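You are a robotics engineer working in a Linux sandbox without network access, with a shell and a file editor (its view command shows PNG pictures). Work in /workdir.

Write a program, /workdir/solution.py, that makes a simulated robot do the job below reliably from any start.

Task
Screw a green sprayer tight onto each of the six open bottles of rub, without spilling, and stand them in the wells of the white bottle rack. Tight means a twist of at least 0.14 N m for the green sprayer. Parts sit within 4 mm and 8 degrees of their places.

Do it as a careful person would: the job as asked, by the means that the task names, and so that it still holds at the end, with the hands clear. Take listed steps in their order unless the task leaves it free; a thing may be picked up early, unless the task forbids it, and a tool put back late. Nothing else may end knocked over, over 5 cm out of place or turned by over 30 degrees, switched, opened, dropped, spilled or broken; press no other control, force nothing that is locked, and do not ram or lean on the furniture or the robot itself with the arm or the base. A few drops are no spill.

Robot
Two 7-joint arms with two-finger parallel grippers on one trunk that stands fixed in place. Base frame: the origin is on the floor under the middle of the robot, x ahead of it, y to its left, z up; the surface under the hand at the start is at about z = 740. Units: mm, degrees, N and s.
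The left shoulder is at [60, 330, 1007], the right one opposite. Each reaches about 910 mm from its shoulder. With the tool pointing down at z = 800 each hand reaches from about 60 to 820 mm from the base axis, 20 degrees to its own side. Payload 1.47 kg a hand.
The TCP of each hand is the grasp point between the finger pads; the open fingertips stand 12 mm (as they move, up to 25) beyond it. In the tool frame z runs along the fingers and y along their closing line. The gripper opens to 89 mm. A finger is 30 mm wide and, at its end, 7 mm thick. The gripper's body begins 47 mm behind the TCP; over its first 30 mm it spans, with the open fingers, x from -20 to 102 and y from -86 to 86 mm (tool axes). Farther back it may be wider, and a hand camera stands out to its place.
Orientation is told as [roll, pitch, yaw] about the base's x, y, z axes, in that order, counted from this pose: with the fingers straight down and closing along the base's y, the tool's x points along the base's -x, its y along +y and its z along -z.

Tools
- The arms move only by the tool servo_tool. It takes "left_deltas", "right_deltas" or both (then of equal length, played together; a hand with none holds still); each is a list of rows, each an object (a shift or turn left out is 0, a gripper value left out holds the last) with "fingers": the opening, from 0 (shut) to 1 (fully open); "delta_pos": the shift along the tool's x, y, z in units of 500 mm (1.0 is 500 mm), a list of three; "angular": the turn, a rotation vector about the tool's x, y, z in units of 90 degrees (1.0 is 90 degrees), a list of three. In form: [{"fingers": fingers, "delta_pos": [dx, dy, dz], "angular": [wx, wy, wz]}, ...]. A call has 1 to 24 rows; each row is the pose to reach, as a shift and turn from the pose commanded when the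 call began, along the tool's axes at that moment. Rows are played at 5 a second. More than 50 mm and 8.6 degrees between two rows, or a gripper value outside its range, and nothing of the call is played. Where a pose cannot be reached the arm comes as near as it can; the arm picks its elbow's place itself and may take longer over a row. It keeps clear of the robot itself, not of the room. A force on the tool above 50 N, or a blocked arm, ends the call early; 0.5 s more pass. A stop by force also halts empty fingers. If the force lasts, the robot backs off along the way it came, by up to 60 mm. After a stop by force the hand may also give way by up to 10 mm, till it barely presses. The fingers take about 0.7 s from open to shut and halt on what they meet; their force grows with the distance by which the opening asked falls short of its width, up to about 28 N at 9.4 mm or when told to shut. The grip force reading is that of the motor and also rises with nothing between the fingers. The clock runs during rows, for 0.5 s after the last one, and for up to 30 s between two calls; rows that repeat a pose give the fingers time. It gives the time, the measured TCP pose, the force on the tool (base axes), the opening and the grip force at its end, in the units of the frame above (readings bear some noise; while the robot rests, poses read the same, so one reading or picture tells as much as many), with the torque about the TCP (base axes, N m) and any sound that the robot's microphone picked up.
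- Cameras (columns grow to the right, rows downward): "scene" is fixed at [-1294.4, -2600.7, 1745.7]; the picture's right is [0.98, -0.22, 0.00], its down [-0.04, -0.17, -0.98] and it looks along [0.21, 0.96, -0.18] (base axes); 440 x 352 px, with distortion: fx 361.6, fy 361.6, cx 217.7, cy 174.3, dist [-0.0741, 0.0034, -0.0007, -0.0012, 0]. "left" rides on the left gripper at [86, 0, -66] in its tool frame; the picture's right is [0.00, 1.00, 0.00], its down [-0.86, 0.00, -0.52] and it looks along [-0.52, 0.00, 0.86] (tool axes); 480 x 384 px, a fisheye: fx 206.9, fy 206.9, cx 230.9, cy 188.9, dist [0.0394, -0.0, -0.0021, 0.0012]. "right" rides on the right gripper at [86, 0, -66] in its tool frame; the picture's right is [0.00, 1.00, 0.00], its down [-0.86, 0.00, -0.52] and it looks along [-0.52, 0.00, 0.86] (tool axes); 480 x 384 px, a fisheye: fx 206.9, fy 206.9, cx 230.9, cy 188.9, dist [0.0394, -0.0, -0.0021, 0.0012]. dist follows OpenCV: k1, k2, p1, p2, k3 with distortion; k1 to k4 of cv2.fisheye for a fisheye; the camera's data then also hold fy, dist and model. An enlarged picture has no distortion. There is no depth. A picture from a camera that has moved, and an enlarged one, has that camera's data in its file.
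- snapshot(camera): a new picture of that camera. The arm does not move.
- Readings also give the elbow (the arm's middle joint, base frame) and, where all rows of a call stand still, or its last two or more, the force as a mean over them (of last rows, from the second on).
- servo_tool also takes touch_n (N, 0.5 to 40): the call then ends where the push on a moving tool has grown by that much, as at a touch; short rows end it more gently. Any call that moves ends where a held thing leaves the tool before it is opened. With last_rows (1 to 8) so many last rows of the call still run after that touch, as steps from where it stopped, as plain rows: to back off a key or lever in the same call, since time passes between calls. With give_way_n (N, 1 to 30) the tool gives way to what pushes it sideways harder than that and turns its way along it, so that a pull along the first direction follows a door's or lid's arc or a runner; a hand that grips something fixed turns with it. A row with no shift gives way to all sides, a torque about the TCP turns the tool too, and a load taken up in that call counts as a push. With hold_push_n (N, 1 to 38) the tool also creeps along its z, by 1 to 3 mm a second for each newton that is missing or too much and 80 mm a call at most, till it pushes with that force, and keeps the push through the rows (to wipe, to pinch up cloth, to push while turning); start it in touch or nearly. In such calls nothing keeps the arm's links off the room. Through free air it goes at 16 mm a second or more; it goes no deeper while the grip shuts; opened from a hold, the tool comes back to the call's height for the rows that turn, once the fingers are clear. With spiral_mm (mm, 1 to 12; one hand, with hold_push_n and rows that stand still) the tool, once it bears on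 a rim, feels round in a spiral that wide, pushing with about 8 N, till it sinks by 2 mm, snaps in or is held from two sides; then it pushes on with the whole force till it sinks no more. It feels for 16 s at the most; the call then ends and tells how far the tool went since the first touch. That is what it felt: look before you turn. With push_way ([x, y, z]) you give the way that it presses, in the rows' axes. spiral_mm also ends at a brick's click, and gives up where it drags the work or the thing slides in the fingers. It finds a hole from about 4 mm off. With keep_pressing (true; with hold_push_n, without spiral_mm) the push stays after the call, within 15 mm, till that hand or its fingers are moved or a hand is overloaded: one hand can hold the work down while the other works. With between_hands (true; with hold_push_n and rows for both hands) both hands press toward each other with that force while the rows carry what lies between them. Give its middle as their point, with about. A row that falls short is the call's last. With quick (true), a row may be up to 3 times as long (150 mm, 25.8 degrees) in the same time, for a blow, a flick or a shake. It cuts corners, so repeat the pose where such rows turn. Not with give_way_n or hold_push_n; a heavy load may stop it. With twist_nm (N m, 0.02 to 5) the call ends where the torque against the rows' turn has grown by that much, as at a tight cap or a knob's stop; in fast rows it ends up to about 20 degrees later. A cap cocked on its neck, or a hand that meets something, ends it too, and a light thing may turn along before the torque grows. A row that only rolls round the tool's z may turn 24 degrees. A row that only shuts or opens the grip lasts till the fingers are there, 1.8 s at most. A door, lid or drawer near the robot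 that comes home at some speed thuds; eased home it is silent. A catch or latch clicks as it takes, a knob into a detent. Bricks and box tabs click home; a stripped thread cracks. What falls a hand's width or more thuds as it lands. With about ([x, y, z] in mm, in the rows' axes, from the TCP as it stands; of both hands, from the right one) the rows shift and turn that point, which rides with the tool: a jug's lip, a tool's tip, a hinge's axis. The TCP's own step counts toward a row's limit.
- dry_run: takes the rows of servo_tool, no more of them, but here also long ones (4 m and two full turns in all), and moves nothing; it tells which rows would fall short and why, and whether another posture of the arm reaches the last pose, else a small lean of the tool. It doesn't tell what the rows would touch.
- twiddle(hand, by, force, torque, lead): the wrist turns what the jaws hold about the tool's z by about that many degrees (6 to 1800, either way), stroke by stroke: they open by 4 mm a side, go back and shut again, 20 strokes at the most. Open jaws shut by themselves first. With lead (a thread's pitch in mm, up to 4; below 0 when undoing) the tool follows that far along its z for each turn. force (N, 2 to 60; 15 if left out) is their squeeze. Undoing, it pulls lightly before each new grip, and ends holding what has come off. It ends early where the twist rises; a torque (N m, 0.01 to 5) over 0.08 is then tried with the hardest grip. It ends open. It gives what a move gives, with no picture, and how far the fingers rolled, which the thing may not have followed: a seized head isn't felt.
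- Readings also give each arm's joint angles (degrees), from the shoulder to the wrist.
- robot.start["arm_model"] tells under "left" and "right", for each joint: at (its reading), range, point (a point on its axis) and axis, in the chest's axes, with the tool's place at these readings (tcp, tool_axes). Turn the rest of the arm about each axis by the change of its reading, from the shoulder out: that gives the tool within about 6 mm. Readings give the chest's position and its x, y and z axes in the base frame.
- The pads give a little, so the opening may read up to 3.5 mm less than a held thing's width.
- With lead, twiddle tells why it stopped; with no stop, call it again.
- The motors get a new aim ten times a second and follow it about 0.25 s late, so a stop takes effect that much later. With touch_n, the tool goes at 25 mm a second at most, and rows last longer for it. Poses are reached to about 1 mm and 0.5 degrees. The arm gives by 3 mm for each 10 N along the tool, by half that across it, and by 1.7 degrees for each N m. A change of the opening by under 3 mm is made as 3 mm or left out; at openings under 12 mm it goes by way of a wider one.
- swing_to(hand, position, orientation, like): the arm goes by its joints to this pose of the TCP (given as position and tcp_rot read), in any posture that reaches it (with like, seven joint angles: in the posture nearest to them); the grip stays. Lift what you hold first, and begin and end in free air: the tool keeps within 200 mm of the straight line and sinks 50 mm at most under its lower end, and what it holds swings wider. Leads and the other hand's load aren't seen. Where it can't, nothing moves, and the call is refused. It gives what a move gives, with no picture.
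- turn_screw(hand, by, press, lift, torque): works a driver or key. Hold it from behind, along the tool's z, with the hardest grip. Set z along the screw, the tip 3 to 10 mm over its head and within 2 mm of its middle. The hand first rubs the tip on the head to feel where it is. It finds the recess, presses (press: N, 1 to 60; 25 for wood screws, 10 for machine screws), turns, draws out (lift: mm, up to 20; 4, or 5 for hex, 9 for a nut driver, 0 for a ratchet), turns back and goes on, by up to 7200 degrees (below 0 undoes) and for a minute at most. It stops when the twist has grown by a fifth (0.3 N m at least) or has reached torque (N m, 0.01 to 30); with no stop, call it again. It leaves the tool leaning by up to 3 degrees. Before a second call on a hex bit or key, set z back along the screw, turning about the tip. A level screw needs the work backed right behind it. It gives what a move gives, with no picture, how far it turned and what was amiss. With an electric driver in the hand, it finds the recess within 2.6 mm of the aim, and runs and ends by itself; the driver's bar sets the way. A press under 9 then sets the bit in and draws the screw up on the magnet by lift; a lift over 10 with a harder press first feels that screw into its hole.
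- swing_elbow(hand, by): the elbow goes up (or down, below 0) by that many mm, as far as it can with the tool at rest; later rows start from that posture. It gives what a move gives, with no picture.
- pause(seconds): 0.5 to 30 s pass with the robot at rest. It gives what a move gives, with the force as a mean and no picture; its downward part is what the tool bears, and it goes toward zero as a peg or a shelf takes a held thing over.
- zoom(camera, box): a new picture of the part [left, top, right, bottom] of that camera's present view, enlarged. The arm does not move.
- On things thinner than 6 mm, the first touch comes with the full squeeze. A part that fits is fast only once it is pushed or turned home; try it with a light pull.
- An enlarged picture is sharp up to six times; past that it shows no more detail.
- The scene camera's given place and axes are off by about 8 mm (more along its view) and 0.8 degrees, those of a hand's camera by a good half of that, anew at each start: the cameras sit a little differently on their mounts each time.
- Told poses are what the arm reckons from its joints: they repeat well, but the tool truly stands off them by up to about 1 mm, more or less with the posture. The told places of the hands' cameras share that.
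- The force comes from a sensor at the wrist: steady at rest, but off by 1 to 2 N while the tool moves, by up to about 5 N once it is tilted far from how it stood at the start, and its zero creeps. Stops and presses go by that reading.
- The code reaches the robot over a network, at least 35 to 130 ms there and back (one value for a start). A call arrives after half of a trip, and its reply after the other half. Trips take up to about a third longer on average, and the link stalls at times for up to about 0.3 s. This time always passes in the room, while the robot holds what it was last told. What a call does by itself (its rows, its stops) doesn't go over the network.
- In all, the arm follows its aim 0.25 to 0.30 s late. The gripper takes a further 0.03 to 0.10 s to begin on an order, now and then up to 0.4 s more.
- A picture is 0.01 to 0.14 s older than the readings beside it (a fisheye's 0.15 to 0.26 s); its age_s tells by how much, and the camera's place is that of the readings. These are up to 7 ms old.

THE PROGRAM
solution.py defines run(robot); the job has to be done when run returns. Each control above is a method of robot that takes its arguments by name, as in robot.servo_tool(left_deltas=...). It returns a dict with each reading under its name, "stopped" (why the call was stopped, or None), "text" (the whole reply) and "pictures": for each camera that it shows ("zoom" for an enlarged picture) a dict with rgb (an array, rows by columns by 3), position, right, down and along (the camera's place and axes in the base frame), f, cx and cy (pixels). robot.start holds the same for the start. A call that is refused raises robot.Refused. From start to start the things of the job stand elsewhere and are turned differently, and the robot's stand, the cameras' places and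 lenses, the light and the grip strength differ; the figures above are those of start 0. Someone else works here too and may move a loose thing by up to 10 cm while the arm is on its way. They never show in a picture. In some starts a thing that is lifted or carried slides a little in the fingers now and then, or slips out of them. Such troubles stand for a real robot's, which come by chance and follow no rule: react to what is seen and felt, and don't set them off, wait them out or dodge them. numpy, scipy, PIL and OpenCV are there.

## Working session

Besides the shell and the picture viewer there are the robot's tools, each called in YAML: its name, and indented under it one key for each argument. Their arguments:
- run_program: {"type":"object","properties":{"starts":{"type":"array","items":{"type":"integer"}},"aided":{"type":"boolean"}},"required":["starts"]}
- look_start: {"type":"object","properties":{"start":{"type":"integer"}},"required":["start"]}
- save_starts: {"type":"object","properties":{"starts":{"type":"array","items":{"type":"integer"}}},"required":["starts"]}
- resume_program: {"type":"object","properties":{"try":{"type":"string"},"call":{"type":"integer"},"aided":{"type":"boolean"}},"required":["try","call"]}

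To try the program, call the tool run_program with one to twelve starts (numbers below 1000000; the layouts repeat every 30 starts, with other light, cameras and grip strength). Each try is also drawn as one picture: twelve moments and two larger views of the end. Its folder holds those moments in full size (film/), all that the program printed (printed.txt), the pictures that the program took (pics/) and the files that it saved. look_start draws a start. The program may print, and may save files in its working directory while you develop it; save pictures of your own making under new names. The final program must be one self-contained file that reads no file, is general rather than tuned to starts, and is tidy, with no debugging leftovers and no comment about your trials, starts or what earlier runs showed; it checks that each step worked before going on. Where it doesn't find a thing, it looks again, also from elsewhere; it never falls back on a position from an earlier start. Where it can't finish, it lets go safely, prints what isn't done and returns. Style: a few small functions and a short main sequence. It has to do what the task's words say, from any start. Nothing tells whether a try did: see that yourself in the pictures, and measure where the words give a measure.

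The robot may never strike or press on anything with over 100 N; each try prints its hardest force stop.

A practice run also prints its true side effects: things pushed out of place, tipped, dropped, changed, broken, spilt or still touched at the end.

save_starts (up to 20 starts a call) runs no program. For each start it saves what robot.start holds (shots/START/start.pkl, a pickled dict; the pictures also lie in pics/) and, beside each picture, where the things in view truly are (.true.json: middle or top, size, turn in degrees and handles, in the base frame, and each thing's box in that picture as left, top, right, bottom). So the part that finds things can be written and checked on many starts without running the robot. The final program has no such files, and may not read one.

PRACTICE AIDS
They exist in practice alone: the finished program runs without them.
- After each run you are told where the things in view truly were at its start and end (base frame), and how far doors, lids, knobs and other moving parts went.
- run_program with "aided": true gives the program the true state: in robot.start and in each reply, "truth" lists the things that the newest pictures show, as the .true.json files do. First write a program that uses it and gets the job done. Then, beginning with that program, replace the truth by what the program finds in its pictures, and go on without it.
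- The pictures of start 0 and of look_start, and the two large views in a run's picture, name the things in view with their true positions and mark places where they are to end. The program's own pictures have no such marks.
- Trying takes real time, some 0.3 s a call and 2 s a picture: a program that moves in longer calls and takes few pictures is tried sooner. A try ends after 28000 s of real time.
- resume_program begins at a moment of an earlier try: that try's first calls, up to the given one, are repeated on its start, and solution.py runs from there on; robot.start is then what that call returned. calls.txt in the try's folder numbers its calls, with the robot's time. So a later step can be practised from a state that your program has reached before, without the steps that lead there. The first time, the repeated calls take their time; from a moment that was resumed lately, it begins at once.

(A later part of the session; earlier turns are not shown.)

View /workdir/pics/m.png

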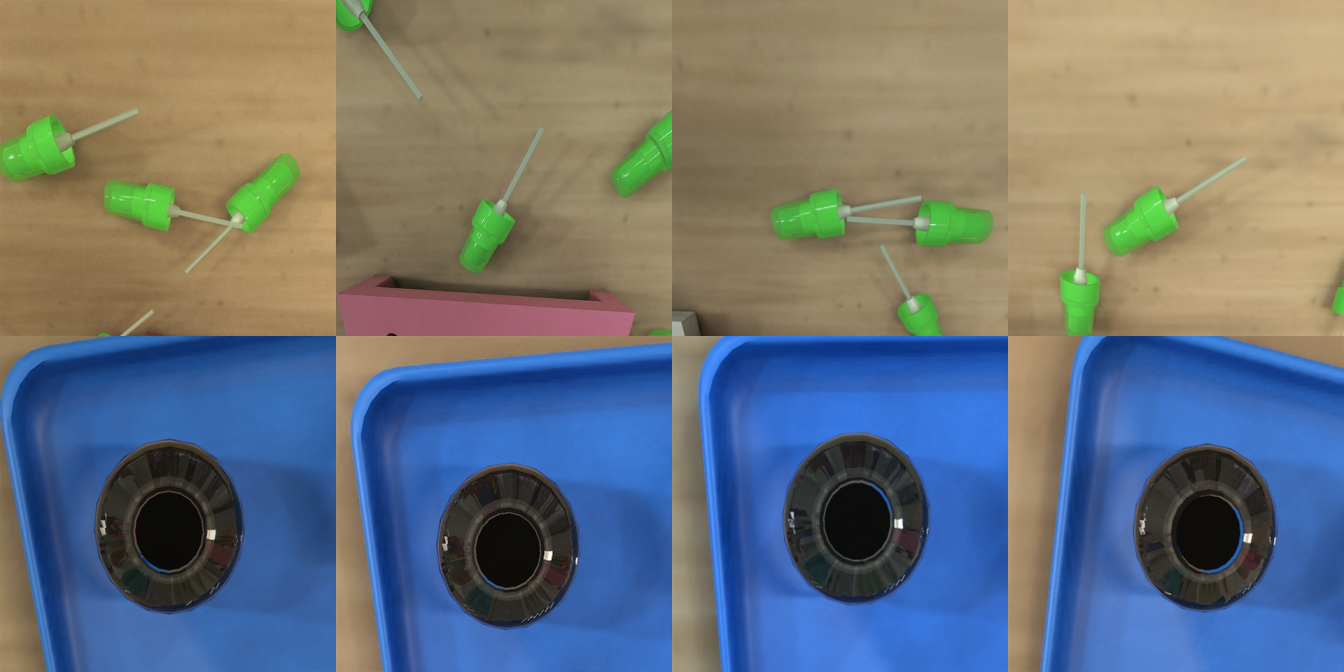

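```bash
cd /workdir && mkdir -p src && cat > src/1_geometry.py <<'E'
# ---------------------------------------------------------------- geometry


class Failed(Exception):
    """A step did not work out."""


def check(condition, otherwise):
    if not condition:
        raise Failed(otherwise)


def unit(v):
    return np.asarray(v, float) / np.linalg.norm(v, axis=-1, keepdims=True)


def turn(axis, degrees):
    return Rotation.from_rotvec(np.asarray(axis, float) * degrees, degrees=True).as_matrix()


def angle(a, b):
    return np.degrees(np.arccos(np.clip(unit(a) @ unit(b), -1, 1)))


def frame(z, x):
    """Axes whose z is given and whose x is as near as can be to the given x."""
    z = unit(z)
    x = unit(x - z * (z @ x))
    return np.stack([x, np.cross(z, x), z], axis=1)


def downward(yaw=0.0):
    """Tool axes with the fingers straight down; at yaw 0 the camera is on the robot's side."""
    return turn(UP, yaw) @ np.diag([-1.0, 1.0, -1.0])


def heading(v):
    return np.degrees(np.arctan2(v[1], v[0]))


def at_height(point, z):
    return np.array([point[0], point[1], z], float)


def apart(a, b):
    """Distance as seen from above."""
    return np.linalg.norm(np.asarray(a)[..., :2] - np.asarray(b)[..., :2], axis=-1)


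def between(start, end, shift, degrees):
    """Poses on the straight way to the end pose, at most the given shift and turn apart."""
    (p0, r0), (p1, r1) = start, end
    spin = Rotation.from_matrix(r1 @ r0.T).as_rotvec(degrees=True)
    count = int(np.ceil(max(1, np.linalg.norm(p1 - p0) / shift, np.linalg.norm(spin) / degrees)))
    return [(p0 + (p1 - p0) * t, turn(spin, t) @ r0) for t in np.arange(1, count + 1) / count]


class Arm:
    """Kinematics of one arm, from the model that the robot gives."""

    def __init__(self, start, name):
        model, chest = start["arm_model"][name], np.array(start["chest position"])
        self.rest, self.range = np.array(model["at"]), np.array(model["range"])
        self.points, self.axes = model["point"] + chest, unit(model["axis"])
        self.tcp, self.tool = model["tcp"] + chest, np.array(model["tool_axes"]).T

    def forward(self, joints):
        turns = Rotation.from_rotvec(self.axes * (joints - self.rest)[:, None], degrees=True)
        r, t, points, axes = np.eye(3), np.zeros(3), [], []
        for point, axis, step in zip(self.points, self.axes, turns.as_matrix()):
            points.append(r @ point + t)
            axes.append(r @ axis)
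            r, t = r @ step, t + r @ (point - step @ point)
        return r @ self.tcp + t, r @ self.tool, np.array(points), np.array(axes)

    def solve(self, p, r, joints):
        """Joint angles near the given ones that reach a pose, or None."""
        for _ in range(50):
            here, tool, points, axes = self.forward(joints)
            miss = np.r_[p - here, 200 * Rotation.from_matrix(r @ tool.T).as_rotvec()]
            if np.linalg.norm(miss) < 0.5:
                return joints
            slope = np.vstack([np.cross(axes, here - points).T, 200 * axes.T])
            step = np.degrees(slope.T @ np.linalg.solve(slope @ slope.T + 100 * np.eye(6), miss))
            joints = joints + step * min(1, 25 / abs(step).max())
            joints = np.clip(joints, self.range[:, 0] + 6, self.range[:, 1] - 6)
        return None

    def posture(self, p, r):
        """Joint angles for a pose with the elbow high and the wrist little twisted, or None."""
        seeds = [np.array([45.0, 0, -20, 120, a, 50, b]) for a in (0, -70, 70) for b in (-120, 0, 120)]
        found = [q for q in (self.solve(p, r, seed) for seed in seeds) if q is not None]
        return min(found, default=None,
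                   key=lambda q: abs(q) @ [0, 0, 0.5, 0, 0.3, 0, 0.1] - self.forward(q)[2][3, 2] / 2)


E
cat > src/2_robot.py <<'E'
# ---------------------------------------------------------------- cameras and hands


class View:
    """A picture with its camera; mount is the hand's running estimate of the camera's error."""

    def __init__(self, picture, mount):
        self.rgb, self.mount = picture["rgb"].astype(np.float32), mount
        self.told_place = np.array(picture["position"])
        self.told_axes = np.stack([picture[k] for k in ("right", "down", "along")], axis=1)
        self.focus = np.array([picture["f"], picture.get("fy", picture["f"])])
        self.middle = np.array([picture["cx"], picture["cy"]])
        self.bend = picture["dist"] if picture.get("model") == "fisheye" else None

    @property
    def place(self):
        return self.told_place + self.told_axes @ self.mount[:3]

    @property
    def axes(self):
        return self.told_axes @ turn(self.mount[3:], 1)

    def pixels(self, points):
        local = (points - self.place) @ self.axes
        if self.bend is None:
            scale = 1 / np.maximum(local[..., 2], 1e-3)
        else:
            radius = np.hypot(local[..., 0], local[..., 1]) + 1e-9
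            off = np.arctan2(radius, local[..., 2])
            scale = off * np.polyval([*self.bend[::-1], 1], off ** 2) / radius
        return self.middle + self.focus * local[..., :2] * scale[..., None]

    def sample(self, image, points):
        """The image's values where the points show; nan outside it."""
        column, row = np.moveaxis(self.pixels(points), -1, 0)
        return ndimage.map_coordinates(image.astype(np.float32), [row, column], order=1, cval=np.nan)


class Hand:
    """One arm with its gripper and camera. aim is the commanded pose, pose the measured one."""

    def __init__(self, robot, name):
        self.robot, self.name, self.reply = robot, name, robot.start
        self.arm = Arm(robot.start, name)
        self.shoulder = self.arm.points[1]
        self.side = np.sign(self.shoulder[1])
        self.mount = np.zeros(6)
        self.aim = self.pose
        self.camera = robot.start["pictures"][name]
        self.camera_from = self.pose

    def read(self, what):
        return np.array(self.reply[f"{self.name}_{what}"], float)

    @property
    def pose(self):
        lean = Rotation.from_euler("xyz", self.read("tcp_rot"), degrees=True).as_matrix()
        return self.read("position"), lean @ downward()

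    def call(self, control, **arguments):
        try:
            return getattr(self.robot, control)(**arguments)
        except self.robot.Refused as refusal:
            raise Failed(f"the {self.name} hand's {control} was refused: {refusal}")

    def play(self, poses, **options):
        """Runs through the poses and settles at the last; False if the robot stopped early."""
        for first in range(0, len(poses), 22):
            part, (p0, r0) = poses[first:first + 22], self.aim
            rows = [{"delta_pos": ((p - p0) @ r0 / 500).tolist(),
                     "angular": (Rotation.from_matrix(r0.T @ r).as_rotvec(degrees=True) / 90).tolist()}
                    for p, r in part + part[-1:]]
            self.reply = self.call("servo_tool", **{f"{self.name}_deltas": rows}, **options)
            if self.reply["stopped"] or np.linalg.norm(self.pose[0] - part[-1][0]) > 8:
                self.aim = self.pose
                return False
            self.aim = part[-1]
        return True

    def move(self, p, r=None, step=40):
        arrived = self.play(between(self.aim, (p, self.aim[1] if r is None else r), step, 8))
        check(arrived, f"the {self.name} hand was stopped on its way: {self.reply['stopped']}")

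    def feel(self, p, step=5, force=3):
        """Moves slowly in a straight line; False if something is touched on the way."""
        return self.play(between(self.aim, (p, self.aim[1]), step, 8), touch_n=force)

    def swing(self, p, r):
        joints = self.arm.posture(p, r)
        check(joints is not None, f"a pose is out of the {self.name} arm's reach")
        angles = Rotation.from_matrix(r @ downward()).as_euler("xyz", degrees=True, suppress_warnings=True)
        self.reply = self.call("swing_to", hand=self.name, position=p.tolist(),
                               orientation=angles.tolist(), like=joints.tolist())
        self.aim = self.pose
        self.move(p, r)

    def grip(self, millimetres):
        """Sets the fingers and returns the opening that they come to."""
        self.reply = self.call("servo_tool", **{f"{self.name}_deltas": [{"fingers": millimetres / OPEN}]})
        return float(self.read("opening"))

    def look(self, point=None, radius=None):
        """The camera's whole view, or an enlarged one of the surroundings of a point."""
        if point is None:
            return View(self.call("snapshot", camera=self.name)["pictures"][self.name], self.mount)
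        (p0, r0), (p, r) = self.camera_from, self.pose
        first, seen = View(self.camera, self.mount), p0 + r0 @ r.T @ (point - p)
        half = np.clip(first.focus[0] * np.arctan2(radius, np.linalg.norm(seen - first.place)), 30, 150)
        middle = np.clip(first.pixels(seen), half + 1, np.array(first.rgb.shape[1::-1]) - half - 1)
        box = [round(edge) for edge in (*(middle - half), *(middle + half))]
        return View(self.call("zoom", camera=self.name, box=box)["pictures"]["zoom"], self.mount)


E
cat > src/0_head.py <<'E'
"""Screws a green sprayer tight onto each open bottle and stands the bottles in the rack.

Lengths are in mm and angles in degrees, in the base frame unless said otherwise.
"""
import warnings
from itertools import product

import cv2
import numpy as np
from scipy import ndimage
from scipy.optimize import least_squares
from scipy.spatial.transform import Rotation

warnings.filterwarnings("ignore", message="Gimbal lock")

X, Y, UP = np.eye(3)
TABLE = 740.0
OPEN = 89.0
CAMERA = np.array([86.0, 0.0, -66.0])


E
sed -i 's/, suppress_warnings=True//' src/2_robot.py
cat > dev/d1.py <<'E'
import pickle
def run(robot):
    T=robot.start['truth']; out=[]
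    get=lambda n:[np.array(t['centre']) for t in T if t['name'].startswith(n)]
    L,R=Hand(robot,'left'),Hand(robot,'right')
    for h in (L,R): h.move(at_height(h.pose[0],max(1030,h.pose[0][2])))
    for h in (L,R): h.swing(np.array([330,400*h.side,1030.]),downward(30*h.side))
    rack=get('white')[0]
    for h,ys in ((L,(340,100)),(R,(-260,-60))):
        for x,y,yaw in ((420,ys[0],0),(420,ys[1],0),(560,ys[1],180),(560,ys[0],180)):
            h.swing(np.array([x,y,1030.]),downward(yaw)); v=h.look(); out.append((h.name,'survey',v.__dict__))
            for t in h.robot.snapshot(camera='scene')['truth'] if len(out)==1 else []:
                if t not in T: T.append(t)
        d=rack-h.shoulder; c=at_height(h.shoulder+d*min(1,600/np.linalg.norm(d[:2])),925)
        for yaw,lean in ((180,(0,0,0)),(90,(0,0,0)),(90,(0,-25,0)),(0,(0,0,0)),(-90,(0,0,0)),(180,(25,0,0)),(180,(-25,0,0))):
            h.swing(c,turn(lean,1)@downward(yaw*h.side)); v=h.look(rack,110); out.append((h.name,'cal',v.__dict__))
        h.move(at_height(c,960),downward(180))
        for s in get('green') if h is L else get('open')[::2]:
            yaw=0 if s[0]<480 else heading(s-h.shoulder)+180
            if h is R: yaw=0
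            r=downward(yaw); p=at_height(s-r@CAMERA,960 if h is L else 925)
            if h.arm.posture(p,r) is None: print('unreachable',s); continue
            h.swing(p,r); v=h.look(s,90 if h is L else 30); out.append((h.name,'spr' if h is L else 'bot',v.__dict__))
            if h is R:
                h.move(at_height(s,900)); v=h.look(s+UP*27,30); out.append((h.name,'hover',v.__dict__)); h.move(at_height(s,925))
        h.swing(np.array([330,400*h.side,1030.]),downward(30*h.side))
    pickle.dump((T,out),open('data.pkl','wb'))
E
cat src/0_head.py src/1_geometry.py src/2_robot.py dev/d1.py > solution.py; python3 -c "import solution"
```

```text
(no output)
```

run_program:
  starts: [1,4]
  aided: true

```text
start 1: the program ran to its end; ended at 145 s after 103 calls; force stops 0; side effects: none; picture: runs/014_start1/film.png
truly, at the start (base frame, mm): white bottle rack middle [474.0, 54.0, 750.0], turned 1.0 degrees; open bottle of rub middle [533.0, -238.0, 771.0], turned -44.0 degrees; open bottle of rub middle [593.0, -239.0, 771.0], turned 3.0 degrees; open bottle of rub middle [653.0, -240.0, 771.0], turned 50.0 degrees; open bottle of rub middle [535.0, -180.0, 771.0], turned 97.0 degrees; open bottle of rub middle [595.0, -181.0, 771.0], turned 144.0 degrees; open bottle of rub middle [655.0, -182.0, 771.0], turned -169.0 degrees; green sprayer middle [752.0, 61.0, 752.0], turned 96.0 degrees; green sprayer middle [625.0, 7.0, 752.0], turned -100.0 degrees; green sprayer middle [534.0, 291.0, 752.0], turned -11.0 degrees; green sprayer middle [698.0, 65.0, 752.0], turned -59.0 degrees; green sprayer middle [525.0, 212.0, 752.0], turned -140.0 degrees; green sprayer middle [573.0, -66.0, 752.0], turned -135.0 degrees; small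 blue tray middle [594.0, -210.0, 747.0], turned -91.0 degrees; pink sprayer holder middle [655.0, 195.0, 764.0], turned -90.0 degrees
truly, at the end (base frame, mm): white bottle rack middle [474.0, 54.0, 750.0], turned 1.0 degrees; open bottle of rub middle [533.0, -238.0, 771.0], turned -44.0 degrees; open bottle of rub middle [593.0, -239.0, 771.0], turned 3.0 degrees; open bottle of rub middle [653.0, -240.0, 771.0], turned 50.0 degrees; open bottle of rub middle [535.0, -180.0, 771.0], turned 97.0 degrees; open bottle of rub middle [595.0, -181.0, 771.0], turned 144.0 degrees; open bottle of rub middle [655.0, -182.0, 771.0], turned -169.0 degrees; green sprayer middle [752.0, 61.0, 752.0], turned 96.0 degrees; green sprayer middle [625.0, 7.0, 752.0], turned -100.0 degrees; green sprayer middle [534.0, 291.0, 752.0], turned -11.0 degrees; green sprayer middle [698.0, 65.0, 752.0], turned -59.0 degrees; green sprayer middle [525.0, 212.0, 752.0], turned -140.0 degrees; green sprayer middle [573.0, -66.0, 752.0], turned -135.0 degrees; small blue tray middle [594.0, -210.0, 747.0], turned -91.0 degrees
unreachable [ 533. -238.  771.]
unreachable [ 653. -240.  771.]

start 4: the program ran to its end; ended at 158 s after 112 calls; force stops 0; side effects: none; picture: runs/014_start4/film.png
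truly, at the start (base frame, mm): white bottle rack middle [517.0, 54.0, 750.0], turned -93.0 degrees; open bottle of rub middle [453.0, -173.0, 771.0], turned -42.0 degrees; open bottle of rub middle [513.0, -172.0, 771.0], turned 5.0 degrees; open bottle of rub middle [573.0, -171.0, 771.0], turned 52.0 degrees; open bottle of rub middle [452.0, -115.0, 771.0], turned 99.0 degrees; open bottle of rub middle [512.0, -114.0, 771.0], turned 146.0 degrees; open bottle of rub middle [572.0, -113.0, 771.0], turned -167.0 degrees; green sprayer middle [413.0, 230.0, 752.0], turned -23.0 degrees; green sprayer middle [384.0, 102.0, 752.0], turned 71.0 degrees; green sprayer middle [587.0, 63.0, 758.0], turned 6.0 degrees; green sprayer middle [457.0, 268.0, 752.0], turned 90.0 degrees; green sprayer middle [418.0, 267.0, 752.0], turned 145.0 degrees; green sprayer middle [377.0, 25.0, 752.0], turned 167.0 degrees; pink sprayer holder middle [555.0, 245.0, 764.0], turned -90.0 degrees; small blue tray middle [512.0, -143.0, 747.0], turned -89.0 degrees; capping leaflet middle [786.0, 31.0, 873.0], turned -87.0 degrees
truly, at the end (base frame, mm): white bottle rack middle [517.0, 54.0, 750.0], turned -93.0 degrees; open bottle of rub middle [453.0, -173.0, 771.0], turned -42.0 degrees; open bottle of rub middle [513.0, -172.0, 771.0], turned 5.0 degrees; open bottle of rub middle [573.0, -171.0, 771.0], turned 52.0 degrees; open bottle of rub middle [452.0, -115.0, 771.0], turned 99.0 degrees; open bottle of rub middle [512.0, -114.0, 771.0], turned 146.0 degrees; open bottle of rub middle [572.0, -113.0, 771.0], turned -167.0 degrees; green sprayer middle [413.0, 230.0, 752.0], turned -23.0 degrees; green sprayer middle [384.0, 102.0, 752.0], turned 71.0 degrees; green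 sprayer middle [587.0, 63.0, 758.0], turned 6.0 degrees; green sprayer middle [457.0, 268.0, 752.0], turned 90.0 degrees; green sprayer middle [418.0, 267.0, 752.0], turned 145.0 degrees; green sprayer middle [377.0, 25.0, 752.0], turned 167.0 degrees; pink sprayer holder middle [555.0, 245.0, 764.0], turned -90.0 degrees; drip pan middle [589.0, 535.0, 750.0], turned -90.0 degrees; small blue tray middle [512.0, -143.0, 747.0], turned -89.0 degrees
unreachable [457. 268. 752.]
```

```bash
cd /workdir && python3 - <<'E'
import re
s=open('src/1_geometry.py').read()
old=s[s.index('        for _ in range(50):'):s.index('    def posture')]
new='''        low, high = self.range[:, 0] + 6, self.range[:, 1] - 6
        for _ in range(50):
            here, tool, points, axes = self.forward(joints)
            miss = np.r_[p - here, 200 * Rotation.from_matrix(r @ tool.T).as_rotvec()]
            if np.linalg.norm(miss) < 0.5:
                return joints
            slope = np.vstack([np.cross(axes, here - points).T, 200 * axes.T])
            push = slope.T @ miss
            slope[:, (joints <= low) & (push < 0) | (joints >= high) & (push > 0)] = 0
            step = np.degrees(slope.T @ np.linalg.solve(slope @ slope.T + 100 * np.eye(6), miss))
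            joints = np.clip(joints + step * min(1, 25 / abs(step).max()), low, high)
        return None

'''
open('src/1_geometry.py','w').write(s.replace(old,new))
E
cat > dev/off.py <<'E'
import glob,pickle,sys,time
for f in sorted(glob.glob('/workdir/src/*.py')): exec(compile(open(f).read(),f,'exec'))
np.set_printoptions(precision=2,suppress=True,linewidth=200)
def load(d):
    T,out=pickle.load(open(d+'/data.pkl','rb')); res=[]; M={'left':np.zeros(6),'right':np.zeros(6)}
    for h,tag,dd in out:
        v=View.__new__(View); v.__dict__.update(dd); v.mount=M[h]; res.append((h,tag,v))
    return T,res,M
def get(T,n): return [np.array(t['centre']) for t in T if t['name'].startswith(n)]
def tile(ims,cols,out='pics/m.png',sc=1):
    ims=[np.nan_to_num(np.asarray(i,np.float32)) for i in ims]
    ims=[np.dstack([i]*3) if i.ndim==2 else i[...,::-1] for i in ims]
    h=max(i.shape[0] for i in ims); w=max(i.shape[1] for i in ims); res=[]
    for i in ims:
        c=np.zeros((h,w,3),np.uint8); c[:i.shape[0],:i.shape[1]]=np.clip(i,0,255); res.append(c)
    while len(res)%cols: res.append(res[0]*0)
    im=np.vstack([np.hstack(res[i:i+cols]) for i in range(0,len(res),cols)])
    cv2.imwrite(out,cv2.resize(im,None,fx=sc,fy=sc,interpolation=cv2.INTER_AREA if sc<1 else cv2.INTER_CUBIC))
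E
cat > t2.py <<'E'
exec(open('dev/off.py').read())
st=pickle.load(open('shots/1/start.pkl','rb')); a=Arm(st,'right')
t=time.time()
for yaw in (-20,-10,0,5,10,20,30): print(yaw,a.posture(np.array([619,-238,925.]),downward(yaw)))
print(time.time()-t)
T,V,M=load('runs/014_start1')
tile([v.rgb for h,t,v in V if t=='survey'],4,sc=.8)
E
python3 t2.py
```

```text
-20 [  25.48   21.49  -18.85   97.2     7.61   62.64 -155.67]
-10 [  24.91   21.38  -18.19   97.28    7.37   62.53 -165.53]
0 [   4.02   20.56    6.21   97.37   -2.48   62.21 -169.  ]
5 [ -11.53   22.1    24.49   97.29  -10.11   62.78 -169.  ]
10 [ 39.67  24.4  -36.07  96.99  15.73  63.76 169.  ]
20 [ 21.27  20.98 -13.9   97.33   5.57  62.36 165.65]
30 [ 24.07  21.23 -17.2   97.37   6.93  62.44 154.75]
0.12639117240905762
```

View /workdir/pics/m.png

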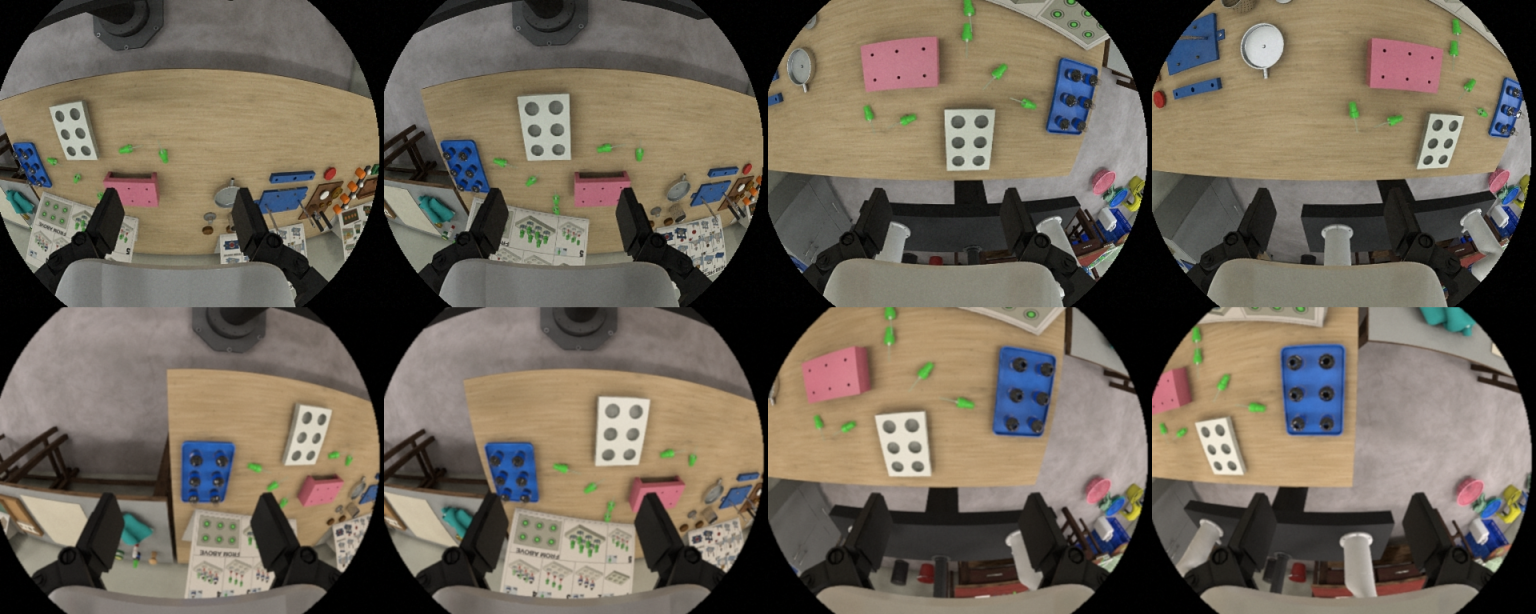

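```bash
cd /workdir && cat src/0_head.py src/1_geometry.py src/2_robot.py dev/d1.py > solution.py
```

```text
(no output)
```

run_program:
  starts: [7,18,23,25]
  aided: true

```text
start 7: the program ran to its end; ended at 169 s after 115 calls; force stops 0; side effects: none; picture: runs/015_start7/film.png
truly, at the start (base frame, mm): white bottle rack middle [486.0, 11.0, 750.0], turned -86.0 degrees; open bottle of rub middle [397.0, -213.0, 771.0], turned -35.0 degrees; open bottle of rub middle [456.0, -205.0, 771.0], turned 12.0 degrees; open bottle of rub middle [515.0, -196.0, 771.0], turned 59.0 degrees; open bottle of rub middle [388.0, -156.0, 771.0], turned 106.0 degrees; open bottle of rub middle [447.0, -147.0, 771.0], turned 153.0 degrees; open bottle of rub middle [507.0, -139.0, 771.0], turned -160.0 degrees; green sprayer middle [387.0, 54.0, 752.0], turned 17.0 degrees; green sprayer middle [354.0, -33.0, 752.0], turned 146.0 degrees; green sprayer middle [608.0, 307.0, 752.0], turned -153.0 degrees; green sprayer middle [320.0, 62.0, 752.0], turned 169.0 degrees; green sprayer middle [375.0, 177.0, 752.0], turned -59.0 degrees; green sprayer middle [293.0, -78.0, 752.0], turned -147.0 degrees; pink sprayer holder middle [505.0, 195.0, 764.0], turned -90.0 degrees; small blue tray middle [452.0, -176.0, 747.0], turned -82.0 degrees; teal face cloth middle [658.0, -475.0, 765.0], its own corners [[761.0, -458.0, 747.0], [669.0, -541.0, 743.0], [691.0, -553.0, 744.0], [704.0, -396.0, 747.0]], 23% lying open
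truly, at the end (base frame, mm): white bottle rack middle [486.0, 11.0, 750.0], turned -86.0 degrees; open bottle of rub middle [397.0, -213.0, 771.0], turned -35.0 degrees; open bottle of rub middle [456.0, -205.0, 771.0], turned 12.0 degrees; open bottle of rub middle [515.0, -196.0, 771.0], turned 59.0 degrees; open bottle of rub middle [388.0, -156.0, 771.0], turned 106.0 degrees; open bottle of rub middle [447.0, -147.0, 771.0], turned 153.0 degrees; open bottle of rub middle [507.0, -139.0, 771.0], turned -160.0 degrees; green sprayer middle [387.0, 54.0, 752.0], turned 17.0 degrees; green sprayer middle [354.0, -33.0, 752.0], turned 146.0 degrees; green sprayer middle [608.0, 307.0, 752.0], turned -153.0 degrees; green sprayer middle [320.0, 62.0, 752.0], turned 169.0 degrees; green sprayer middle [375.0, 177.0, 752.0], turned -59.0 degrees; green sprayer middle [293.0, -78.0, 752.0], turned -147.0 degrees; drip pan middle [539.0, 485.0, 750.0], turned -90.0 degrees; pink sprayer holder middle [505.0, 195.0, 764.0], turned -90.0 degrees; small blue tray middle [452.0, -176.0, 747.0], turned -82.0 degrees

start 18: the program ran to its end; ended at 157 s after 112 calls; force stops 0; side effects: none; picture: runs/015_start18/film.png
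truly, at the start (base frame, mm): white bottle rack middle [437.0, -60.0, 750.0], turned -96.0 degrees; open bottle of rub middle [399.0, -266.0, 771.0], turned -52.0 degrees; open bottle of rub middle [458.0, -275.0, 771.0], turned -5.0 degrees; open bottle of rub middle [517.0, -284.0, 771.0], turned 42.0 degrees; open bottle of rub middle [407.0, -209.0, 771.0], turned 89.0 degrees; open bottle of rub middle [467.0, -218.0, 771.0], turned 136.0 degrees; open bottle of rub middle [526.0, -227.0, 771.0], turned -177.0 degrees; green sprayer middle [647.0, -95.0, 752.0], turned -142.0 degrees; green sprayer middle [438.0, 86.0, 752.0], turned 137.0 degrees; green sprayer middle [597.0, -241.0, 752.0], turned -72.0 degrees; green sprayer middle [674.0, 212.0, 752.0], turned -36.0 degrees; green sprayer middle [438.0, 152.0, 752.0], turned 136.0 degrees; green sprayer middle [467.0, 262.0, 752.0], turned -94.0 degrees; pink sprayer holder middle [555.0, 145.0, 764.0], turned -90.0 degrees; small blue tray middle [462.0, -247.0, 747.0], turned -99.0 degrees; capping leaflet middle [781.0, -81.0, 873.0], turned -97.0 degrees
truly, at the end (base frame, mm): white bottle rack middle [437.0, -60.0, 750.0], turned -96.0 degrees; open bottle of rub middle [399.0, -266.0, 771.0], turned -52.0 degrees; open bottle of rub middle [458.0, -275.0, 771.0], turned -5.0 degrees; open bottle of rub middle [517.0, -284.0, 771.0], turned 42.0 degrees; open bottle of rub middle [407.0, -209.0, 771.0], turned 89.0 degrees; open bottle of rub middle [467.0, -218.0, 771.0], turned 136.0 degrees; open bottle of rub middle [526.0, -227.0, 771.0], turned -177.0 degrees; green sprayer middle [647.0, -95.0, 752.0], turned -142.0 degrees; green sprayer middle [438.0, 86.0, 752.0], turned 137.0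 degrees; green sprayer middle [597.0, -241.0, 752.0], turned -72.0 degrees; green sprayer middle [674.0, 212.0, 752.0], turned -36.0 degrees; green sprayer middle [438.0, 152.0, 752.0], turned 136.0 degrees; green sprayer middle [467.0, 262.0, 752.0], turned -94.0 degrees; small blue tray middle [462.0, -247.0, 747.0], turned -99.0 degrees; drip pan middle [589.0, 435.0, 750.0], turned -90.0 degrees; pink sprayer holder middle [555.0, 145.0, 764.0], turned -90.0 degrees
unreachable [ 597. -241.  752.]

start 23: the program ran to its end; ended at 154 s after 115 calls; force stops 0; side effects: none; picture: runs/015_start23/film.png
truly, at the start (base frame, mm): white bottle rack middle [633.0, 113.0, 750.0], turned -7.0 degrees; open bottle of rub middle [449.0, -108.0, 771.0], turned -54.0 degrees; open bottle of rub middle [508.0, -120.0, 771.0], turned -7.0 degrees; open bottle of rub middle [567.0, -131.0, 771.0], turned 40.0 degrees; open bottle of rub middle [460.0, -51.0, 771.0], turned 87.0 degrees; open bottle of rub middle [519.0, -63.0, 771.0], turned 134.0 degrees; open bottle of rub middle [578.0, -74.0, 771.0], turned -179.0 degrees; green sprayer middle [521.0, 299.0, 752.0], turned -4.0 degrees; green sprayer middle [732.0, -22.0, 752.0], turned -73.0 degrees; green sprayer middle [637.0, 18.0, 752.0], turned -12.0 degrees; green sprayer middle [552.0, 250.0, 752.0], turned 22.0 degrees; green sprayer middle [476.0, 53.0, 752.0], turned 6.0 degrees; green sprayer middle [576.0, 399.0, 752.0], turned -116.0 degrees; small blue tray middle [513.0, -91.0, 747.0], turned -101.0 degrees
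truly, at the end (base frame, mm): white bottle rack middle [633.0, 113.0, 750.0], turned -7.0 degrees; open bottle of rub middle [449.0, -108.0, 771.0], turned -54.0 degrees; open bottle of rub middle [508.0, -120.0, 771.0], turned -7.0 degrees; open bottle of rub middle [567.0, -131.0, 771.0], turned 40.0 degrees; open bottle of rub middle [460.0, -51.0, 771.0], turned 87.0 degrees; open bottle of rub middle [519.0, -63.0, 771.0], turned 134.0 degrees; open bottle of rub middle [578.0, -74.0, 771.0], turned -179.0 degrees; green sprayer middle [521.0, 299.0, 752.0], turned -4.0 degrees; green sprayer middle [732.0, -22.0, 752.0], turned -73.0 degrees; green sprayer middle [637.0, 18.0, 752.0], turned -12.0 degrees; green sprayer middle [552.0, 250.0, 752.0], turned 22.0 degrees; green sprayer middle [476.0, 53.0, 752.0], turned 6.0 degrees; green sprayer middle [576.0, 399.0, 752.0], turned -116.0 degrees; pink sprayer holder middle [655.0, 295.0, 764.0], turned -90.0 degrees

start 25: the program ran to its end; ended at 150 s after 112 calls; force stops 0; side effects: none; picture: runs/015_start25/film.png
truly, at the start (base frame, mm): white bottle rack middle [628.0, 39.0, 750.0], turned -92.0 degrees; open bottle of rub middle [486.0, -169.0, 771.0], turned -48.0 degrees; open bottle of rub middle [546.0, -174.0, 771.0], turned -1.0 degrees; open bottle of rub middle [606.0, -179.0, 771.0], turned 46.0 degrees; open bottle of rub middle [491.0, -111.0, 771.0], turned 93.0 degrees; open bottle of rub middle [551.0, -116.0, 771.0], turned 140.0 degrees; open bottle of rub middle [611.0, -121.0, 771.0], turned -173.0 degrees; green sprayer middle [520.0, 143.0, 752.0], turned -26.0 degrees; green sprayer middle [721.0, 52.0, 752.0], turned -180.0 degrees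; green sprayer middle [521.0, 80.0, 752.0], turned 149.0 degrees; green sprayer middle [462.0, -34.0, 752.0], turned 14.0 degrees; green sprayer middle [724.0, 323.0, 752.0], turned 165.0 degrees; small blue tray middle [548.0, -145.0, 747.0], turned -95.0 degrees; pink sprayer holder middle [650.0, 233.0, 764.0], turned -92.0 degrees
truly, at the end (base frame, mm): white bottle rack middle [628.0, 39.0, 750.0], turned -92.0 degrees; open bottle of rub middle [486.0, -169.0, 771.0], turned -48.0 degrees; open bottle of rub middle [546.0, -174.0, 771.0], turned -1.0 degrees; open bottle of rub middle [606.0, -179.0, 771.0], turned 46.0 degrees; open bottle of rub middle [491.0, -111.0, 771.0], turned 93.0 degrees; open bottle of rub middle [551.0, -116.0, 771.0], turned 140.0 degrees; open bottle of rub middle [611.0, -121.0, 771.0], turned -173.0 degrees; green sprayer middle [729.0, 219.0, 752.0], turned -139.0 degrees; green sprayer middle [520.0, 143.0, 752.0], turned -26.0 degrees; green sprayer middle [721.0, 52.0, 752.0], turned -180.0 degrees; green sprayer middle [521.0, 80.0, 752.0], turned 149.0 degrees; green sprayer middle [462.0, -34.0, 752.0], turned 14.0 degrees; green sprayer middle [724.0, 323.0, 752.0], turned 165.0 degrees; small blue tray middle [548.0, -145.0, 747.0], turned -95.0 degrees; pink sprayer holder middle [650.0, 233.0, 764.0], turned -92.0 degrees
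```

```bash
cd /workdir && cat > t2.py <<'E'
exec(open('dev/off.py').read())
G=np.stack(np.meshgrid(np.arange(200,860,2.),np.arange(-420,580,2.),indexing='ij'),-1)
def plane(z): return np.dstack([G,np.full(G.shape[:2],z)])
def colours(v,P):
    r,c=np.mgrid[:384,:480]
    ok=((r<218)|((abs(c-231)<55)&(r<300)))&(np.hypot(r-189,c-231)<225)
    return np.dstack([v.sample(np.where(ok,v.rgb[...,k],np.nan),P) for k in range(3)])
ims=[]
for d in ('014_start1','014_start4','015_start7','015_start18','015_start23','015_start25'):
    T,V,M=load('runs/'+d); S=[v for h,t,v in V if t=='survey']
    C=[]
    for v in S:
        c=colours(v,plane(745)); wood=np.nanmedian(c[60:260,130:430].reshape(-1,3),0); C.append(c/wood)
    with warnings.catch_warnings():
        warnings.simplefilter('ignore'); ims.append(np.nanmedian(C,0)*[170,150,120])
tile(ims,3)
E
python3 t2.py
```

```text
(no output)
```

View /workdir/pics/m.png

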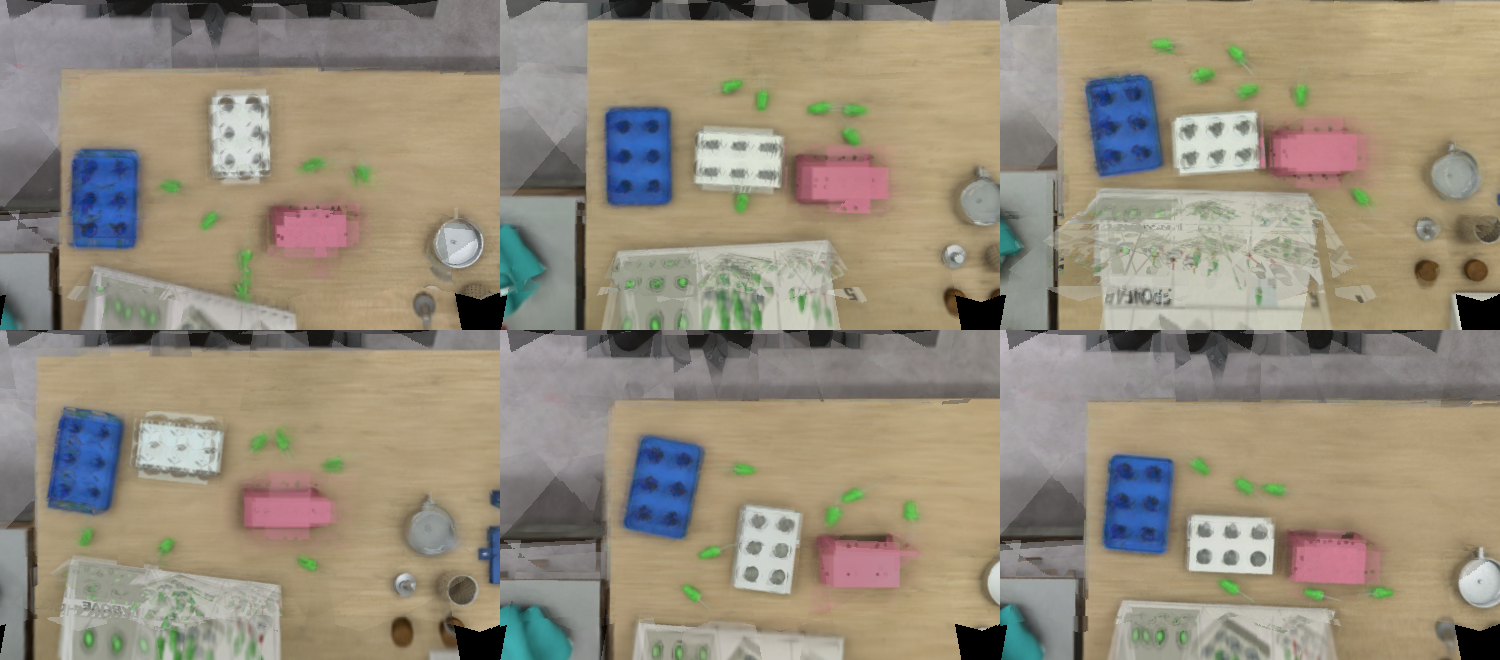

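```bash
cd /workdir && cat >> src/0_head.py <<'E'
E
python3 - <<'E'
s=open('/workdir/src/0_head.py').read().rstrip()+'''

RACK_TOP, WELL_RADIUS = TABLE + 21, 16.0
WELLS = 52.0 * np.array([(i, j, 0) for i in (-1, 0, 1) for j in (-0.5, 0.5)])
BOTTLE_RADIUS, MOUTH = 15.0, TABLE + 58
# A sprayer's green parts as (distance from the collar's open end, radius) at both their ends.
COLLAR, CAP = ((0.0, 10.0), (14.5, 10.0)), ((14.5, 8.0), (34.5, 7.0))
TUBE = 37.0


'''
open('/workdir/src/0_head.py','w').write(s)
E
cat > src/3_vision.py <<'E'
# ---------------------------------------------------------------- seeing


def grid(low, high, cell):
    """Points of a level map between two corners, with rows along x."""
    return np.moveaxis(np.mgrid[low[0]:high[0]:cell, low[1]:high[1]:cell, 0:1], 0, -1)[:, :, 0]


def greenness(rgb):
    return (rgb[..., 1] - np.maximum(rgb[..., 0], rgb[..., 2])) / (rgb[..., 1] + 20)


def is_wood(shade):
    """shade is a colour as a multiple of the table's."""
    return (shade.max(-1) < 1.17 * shade.min(-1)) & (shade[..., 1] > 0.4)


def table_shades(view, area):
    """A whole view's colours as multiples of the table's, with nan where the gripper shows."""
    row, column = np.indices(view.rgb.shape[:2]) - view.middle[::-1, None, None]
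    free = ((row < 29) | (abs(column) < 55) & (row < 110)) & (np.hypot(row, column) < 225)
    rgb = np.where(free[..., None], view.rgb, np.nan)
    seen = view.sample(rgb, area[::4, ::4] + TABLE * UP).reshape(-1, 3)
    warm = (seen[:, 0] > seen[:, 1]) & (seen[:, 1] > 1.1 * seen[:, 2])
    check(warm.sum() > 50, "the table is not in view")
    return rgb / np.median(seen[warm], axis=0)


def match(image, cell, shape, reach, yaws):
    """For each cell of a map, the best score of a shape (weights by along and across) and its yaw."""
    x, y = np.mgrid[-reach // cell:reach // cell + 1, -reach // cell:reach // cell + 1] * cell
    scores = []
    for c, s in zip(np.cos(np.radians(yaws)), np.sin(np.radians(yaws))):
        weights = shape(c * x + s * y, c * y - s * x).astype(np.float32)
        weights /= np.where(weights > 0, weights[weights > 0].sum(), -weights[weights < 0].sum() or 1)
        scores.append(cv2.filter2D(np.float32(image), -1, weights, borderType=cv2.BORDER_CONSTANT))
    return np.max(scores, axis=0), np.array(yaws)[np.argmax(scores, axis=0)]


def best_cell(scores):
    return np.unravel_index(np.argmax(scores), scores.shape)


def rack_shape(along, across):
    wells = np.any([np.hypot(along - x, across - y) < WELL_RADIUS for x, y, _ in WELLS], axis=0)
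    outside = np.maximum(abs(along) - 81, abs(across) - 55)
    return np.where((outside < 0) & ~wells, 1, np.where(outside < 10, -1, 0))


def leaflet_shape(along, across):
    paper = (along > 0) & (along < 30) & (abs(across) < 210)
    return np.where(paper, 1, np.where((abs(along) < 30) & (abs(across) < 230), -1, 0))


def sprayer_shape(along, across):
    outside = np.maximum(abs(along) - 17.3, abs(across) - np.where(along < -2.8, 10, 7.5))
    return np.where(outside < 0, 1, np.where(outside < 3, -1, 0))


def fit_circle(view, image, middle, radius, search):
    """Middle of a level dark disc on a lighter ground, or None if there is no such edge nearby."""
    round_ = np.linspace(0, 2 * np.pi, 72, endpoint=False)
    out = np.stack([np.cos(round_), np.sin(round_), 0 * round_], axis=1)
    slopes, fitted = np.c_[out[:, :2], np.ones(72)], radius
    for width in (search, 4, 2):
        steps = np.linspace(-width, width, 61)
        values = view.sample(image, middle + out[:, None] * (fitted + steps)[:, None])
        edges = steps[np.nan_to_num(ndimage.gaussian_filter1d(values, 2, order=1)).argmax(axis=1)]
        fit = least_squares(lambda x: slopes @ x - edges, np.zeros(3), loss="cauchy", f_scale=width / 10)
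        middle, fitted = middle + [*fit.x[:2], 0], fitted + fit.x[2]
    return middle if np.mean(abs(fit.fun) < 0.45) > 0.6 and abs(fitted - radius) < 1.5 else None


def find_well(view, guess, search=8):
    return fit_circle(view, view.rgb.min(axis=2), at_height(guess, RACK_TOP), WELL_RADIUS, search)


E
python3 - <<'E'
s=open('/workdir/src/2_robot.py').read()
old=s[s.index('    def sample('):s.index('class Hand')]
new='''    def sample(self, image, points):
        """The image's values where a two-way array of points shows; nan outside it."""
        return cv2.remap(np.float32(image), np.float32(self.pixels(points)), None, cv2.INTER_LINEAR,
                         borderValue=(np.nan,) * 4)


'''
open('/workdir/src/2_robot.py','w').write(s.replace(old,new))
E
cat > t2.py <<'E'
exec(open('dev/off.py').read())
warnings.simplefilter('ignore')
AREA=grid((180,-440),(860,600),2.)
def calib(views,rack,yaw,free_z=False,fs=False):
    obs=[]
    for v in views:
        for w in WELLS:
            c=find_well(v,rack+turn(UP,yaw)@w)
            if c is not None: obs.append((v.told_place,v.told_axes,unit((c-v.place)@v.axes),w))
    C,A,D,W=map(np.array,zip(*obs))
    def res(x):
        P=at_height(rack+[*x[6:8],0],RACK_TOP+x[9])+W@turn(UP,yaw+x[8]).T
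        loc=(np.einsum('ni,nij->nj',P-C,A)-x[:3])@turn(x[3:6],1)
        return np.r_[np.cross(loc,D).ravel(),x[:3]/15,x[3:6]/2,x[9]*(0.01 if free_z else 1)]
    f=least_squares(res,np.zeros(10),loss='soft_l1',f_scale=.3)
    return f.x,len(obs),np.std(f.fun)
MM={}
for d in ('014_start1','014_start4','015_start7','015_start18','015_start23','015_start25'):
    T,V,M=load('runs/'+d); S=[v for h,t,v in V if t=='survey']
    t0=time.time()
    sh=[table_shades(v,AREA) for v in S]
    wh=np.nanmean([v.sample(np.clip((np.minimum(s[...,2],1.3*s.min(-1))-1.1)/.4,0,1),AREA+RACK_TOP*UP) for v,s in zip(S,sh)],0)
    sc,yaw=match(np.nan_to_num(wh),2,rack_shape,112,range(0,180,3)); i=best_cell(sc)
    rk=[t for t in T if t['name'].startswith('white')][0]
    print(d,'rack',AREA[i],yaw[i],sc[i].round(2),'2nd',sc[apart(AREA,AREA[i])>80].max().round(2),rk['centre'],rk['yaw']%180,round(time.time()-t0,1))
    for h in M:
        for fz in (True,False,False):
            x,n,e=calib([v for hh,t,v in V if t=='cal' and hh==h],AREA[i],yaw[i],fz)
            if not fz: M[h][:]=x[:6]
            print('   ',h,x,n,round(e,2),AREA[i][:2]+x[6:8])
    MM[d]=M
pickle.dump(MM,open('dev/mounts.pkl','wb'))
E
python3 t2.py
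```

```text
014_start1 rack [474.  58.   0.] 0 0.47 2nd 0.19 [474.0, 54.0, 750.0] 1.0 0.9
    left [  5.58  -4.94 -14.21   0.3    0.19   0.45  -0.34  -3.33   1.08  -0.36] 17 0.16 [473.66  54.67]
    left [  5.67  -4.79 -14.24   0.31   0.16   0.45  -0.35  -3.31   1.08  -0.11] 17 0.16 [473.65  54.69]
    left [  5.78  -5.   -14.24   0.27   0.14   0.45  -0.32  -3.32   1.11  -0.15] 42 0.12 [473.68  54.68]
    right [-1.58  0.51  9.14  0.22 -0.27  0.01  0.01 -4.28  1.15 -0.1 ] 41 0.11 [474.01  53.72]
    right [-1.58  0.49  9.13  0.22 -0.27  0.01  0.01 -4.28  1.15 -0.06] 41 0.11 [474.01  53.72]
    right [-1.54  0.53  9.14  0.22 -0.28  0.01  0.01 -4.29  1.14 -0.07] 42 0.11 [474.01  53.71]
014_start4 rack [518.  54.   0.] 87 0.84 2nd 0.27 [517.0, 54.0, 750.0] 87.0 0.9
    left [-0.19 -5.45  1.97 -0.64 -0.22 -0.31 -0.52  1.09  0.48 -0.05] 42 0.1 [517.48  55.09]
    left [-0.19 -5.45  1.97 -0.64 -0.22 -0.31 -0.52  1.09  0.48 -0.03] 42 0.1 [517.48  55.09]
    left [-0.22 -5.45  1.96 -0.64 -0.21 -0.31 -0.53  1.09  0.48 -0.03] 42 0.1 [517.47  55.09]
    right [-2.27  1.03  2.05  0.23  0.2  -0.42 -2.09  0.4   0.42 -0.51] 42 0.08 [515.91  54.4 ]
    right [-2.25  1.    2.01  0.21  0.2  -0.42 -2.09  0.4   0.41 -0.35] 42 0.09 [515.91  54.4 ]
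    right [-2.25  1.01  2.02  0.21  0.2  -0.41 -2.1   0.4   0.41 -0.36] 42 0.09 [515.9  54.4]
015_start7 rack [484.  16.   0.] 93 0.62 2nd 0.23 [486.0, 11.0, 750.0] 94.0 0.8
    left [ 0.92 -2.31 -9.67 -0.16  0.21 -0.56  1.98 -3.86  0.66 -0.13] 42 0.08 [485.98  12.14]
    left [ 0.91 -2.32 -9.68 -0.17  0.21 -0.56  1.98 -3.86  0.66 -0.08] 42 0.08 [485.98  12.14]
    left [ 0.89 -2.31 -9.68 -0.17  0.22 -0.55  1.97 -3.86  0.65 -0.08] 42 0.08 [485.97  12.14]
    right [ 5.24 -0.67  7.16 -0.42 -0.01  0.25  1.85 -5.86  0.57 -1.4 ] 30 0.08 [485.85  10.14]
    right [ 5.26 -0.71  7.12 -0.45 -0.02  0.25  1.84 -5.88  0.57 -1.14] 30 0.15 [485.84  10.12]
    right [ 5.63 -0.87  7.16 -0.44 -0.1   0.22  1.99 -5.77  0.58 -1.25] 42 0.15 [485.99  10.23]
015_start18 rack [434. -62.   0.] 84 0.54 2nd 0.23 [437.0, -60.0, 750.0] 84.0 0.9
    left [ 1.   -6.51  3.95 -0.35 -0.09  0.41  1.4   1.61 -0.47 -0.9 ] 42 0.1 [435.4  -60.39]
    left [ 0.96 -6.55  3.91 -0.38 -0.08  0.41  1.39  1.61 -0.47 -0.69] 42 0.12 [435.39 -60.39]
    left [ 0.96 -6.57  3.91 -0.38 -0.08  0.41  1.39  1.61 -0.47 -0.69] 42 0.12 [435.39 -60.39]
    right [ 0.68 -7.   -6.57  0.23  0.12  0.23  3.2   1.77 -0.31 -0.25] 30 0.09 [437.2  -60.23]
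    right [ 0.69 -7.02 -6.58  0.21  0.12  0.23  3.2   1.76 -0.31 -0.14] 30 0.1 [437.2  -60.24]
    right [ 0.59 -7.21 -6.61  0.15  0.13  0.24  3.17  1.77 -0.32 -0.17] 42 0.11 [437.17 -60.23]
015_start23 rack [636. 108.   0.] 174 0.63 2nd 0.21 [633.0, 113.0, 750.0] 173.0 0.8
    left [ 2.08 -3.64  7.5  -0.21  0.17  0.16 -3.3   4.11 -0.65  0.28] 42 0.09 [632.7  112.11]
    left [ 2.09 -3.6   7.53 -0.19  0.17  0.16 -3.3   4.11 -0.65  0.17] 42 0.09 [632.7  112.11]
    left [ 1.78 -3.65  7.58 -0.2   0.24  0.19 -3.3   4.11 -0.66  0.18] 42 0.09 [632.7  112.11]
    right [-6.3  -0.81 -5.43 -0.67  0.26 -0.16 -1.34  3.86 -0.75 -0.82] 39 0.08 [634.66 111.86]
    right [-6.32 -0.74 -5.45 -0.67  0.27 -0.16 -1.4   3.81 -0.75 -0.62] 39 0.1 [634.6  111.81]
    right [-6.29 -0.75 -5.48 -0.67  0.26 -0.16 -1.38  3.82 -0.75 -0.65] 42 0.1 [634.62 111.82]
015_start25 rack [628.  38.   0.] 87 0.59 2nd 0.22 [628.0, 39.0, 750.0] 88.0 0.8
    left [ 5.87  2.69 -2.49 -0.1   0.11 -0.15 -0.91  0.12  0.48 -1.63] 42 0.1 [627.09  38.12]
    left [ 5.77  2.67 -2.55 -0.12  0.13 -0.14 -0.93  0.14  0.48 -1.4 ] 42 0.16 [627.07  38.14]
    left [ 5.77  2.66 -2.55 -0.12  0.13 -0.14 -0.93  0.13  0.47 -1.39] 42 0.16 [627.07  38.13]
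    right [ 0.77 -0.54 -3.12  0.05  0.19 -0.32  0.22  0.32  0.8  -1.59] 42 0.09 [628.22  38.32]
    right [ 0.78 -0.5  -3.17  0.04  0.2  -0.32  0.18  0.3   0.8  -1.37] 42 0.15 [628.18  38.3 ]
    right [ 0.78 -0.48 -3.16  0.04  0.2  -0.32  0.18  0.29  0.79 -1.36] 42 0.15 [628.18  38.29]
```

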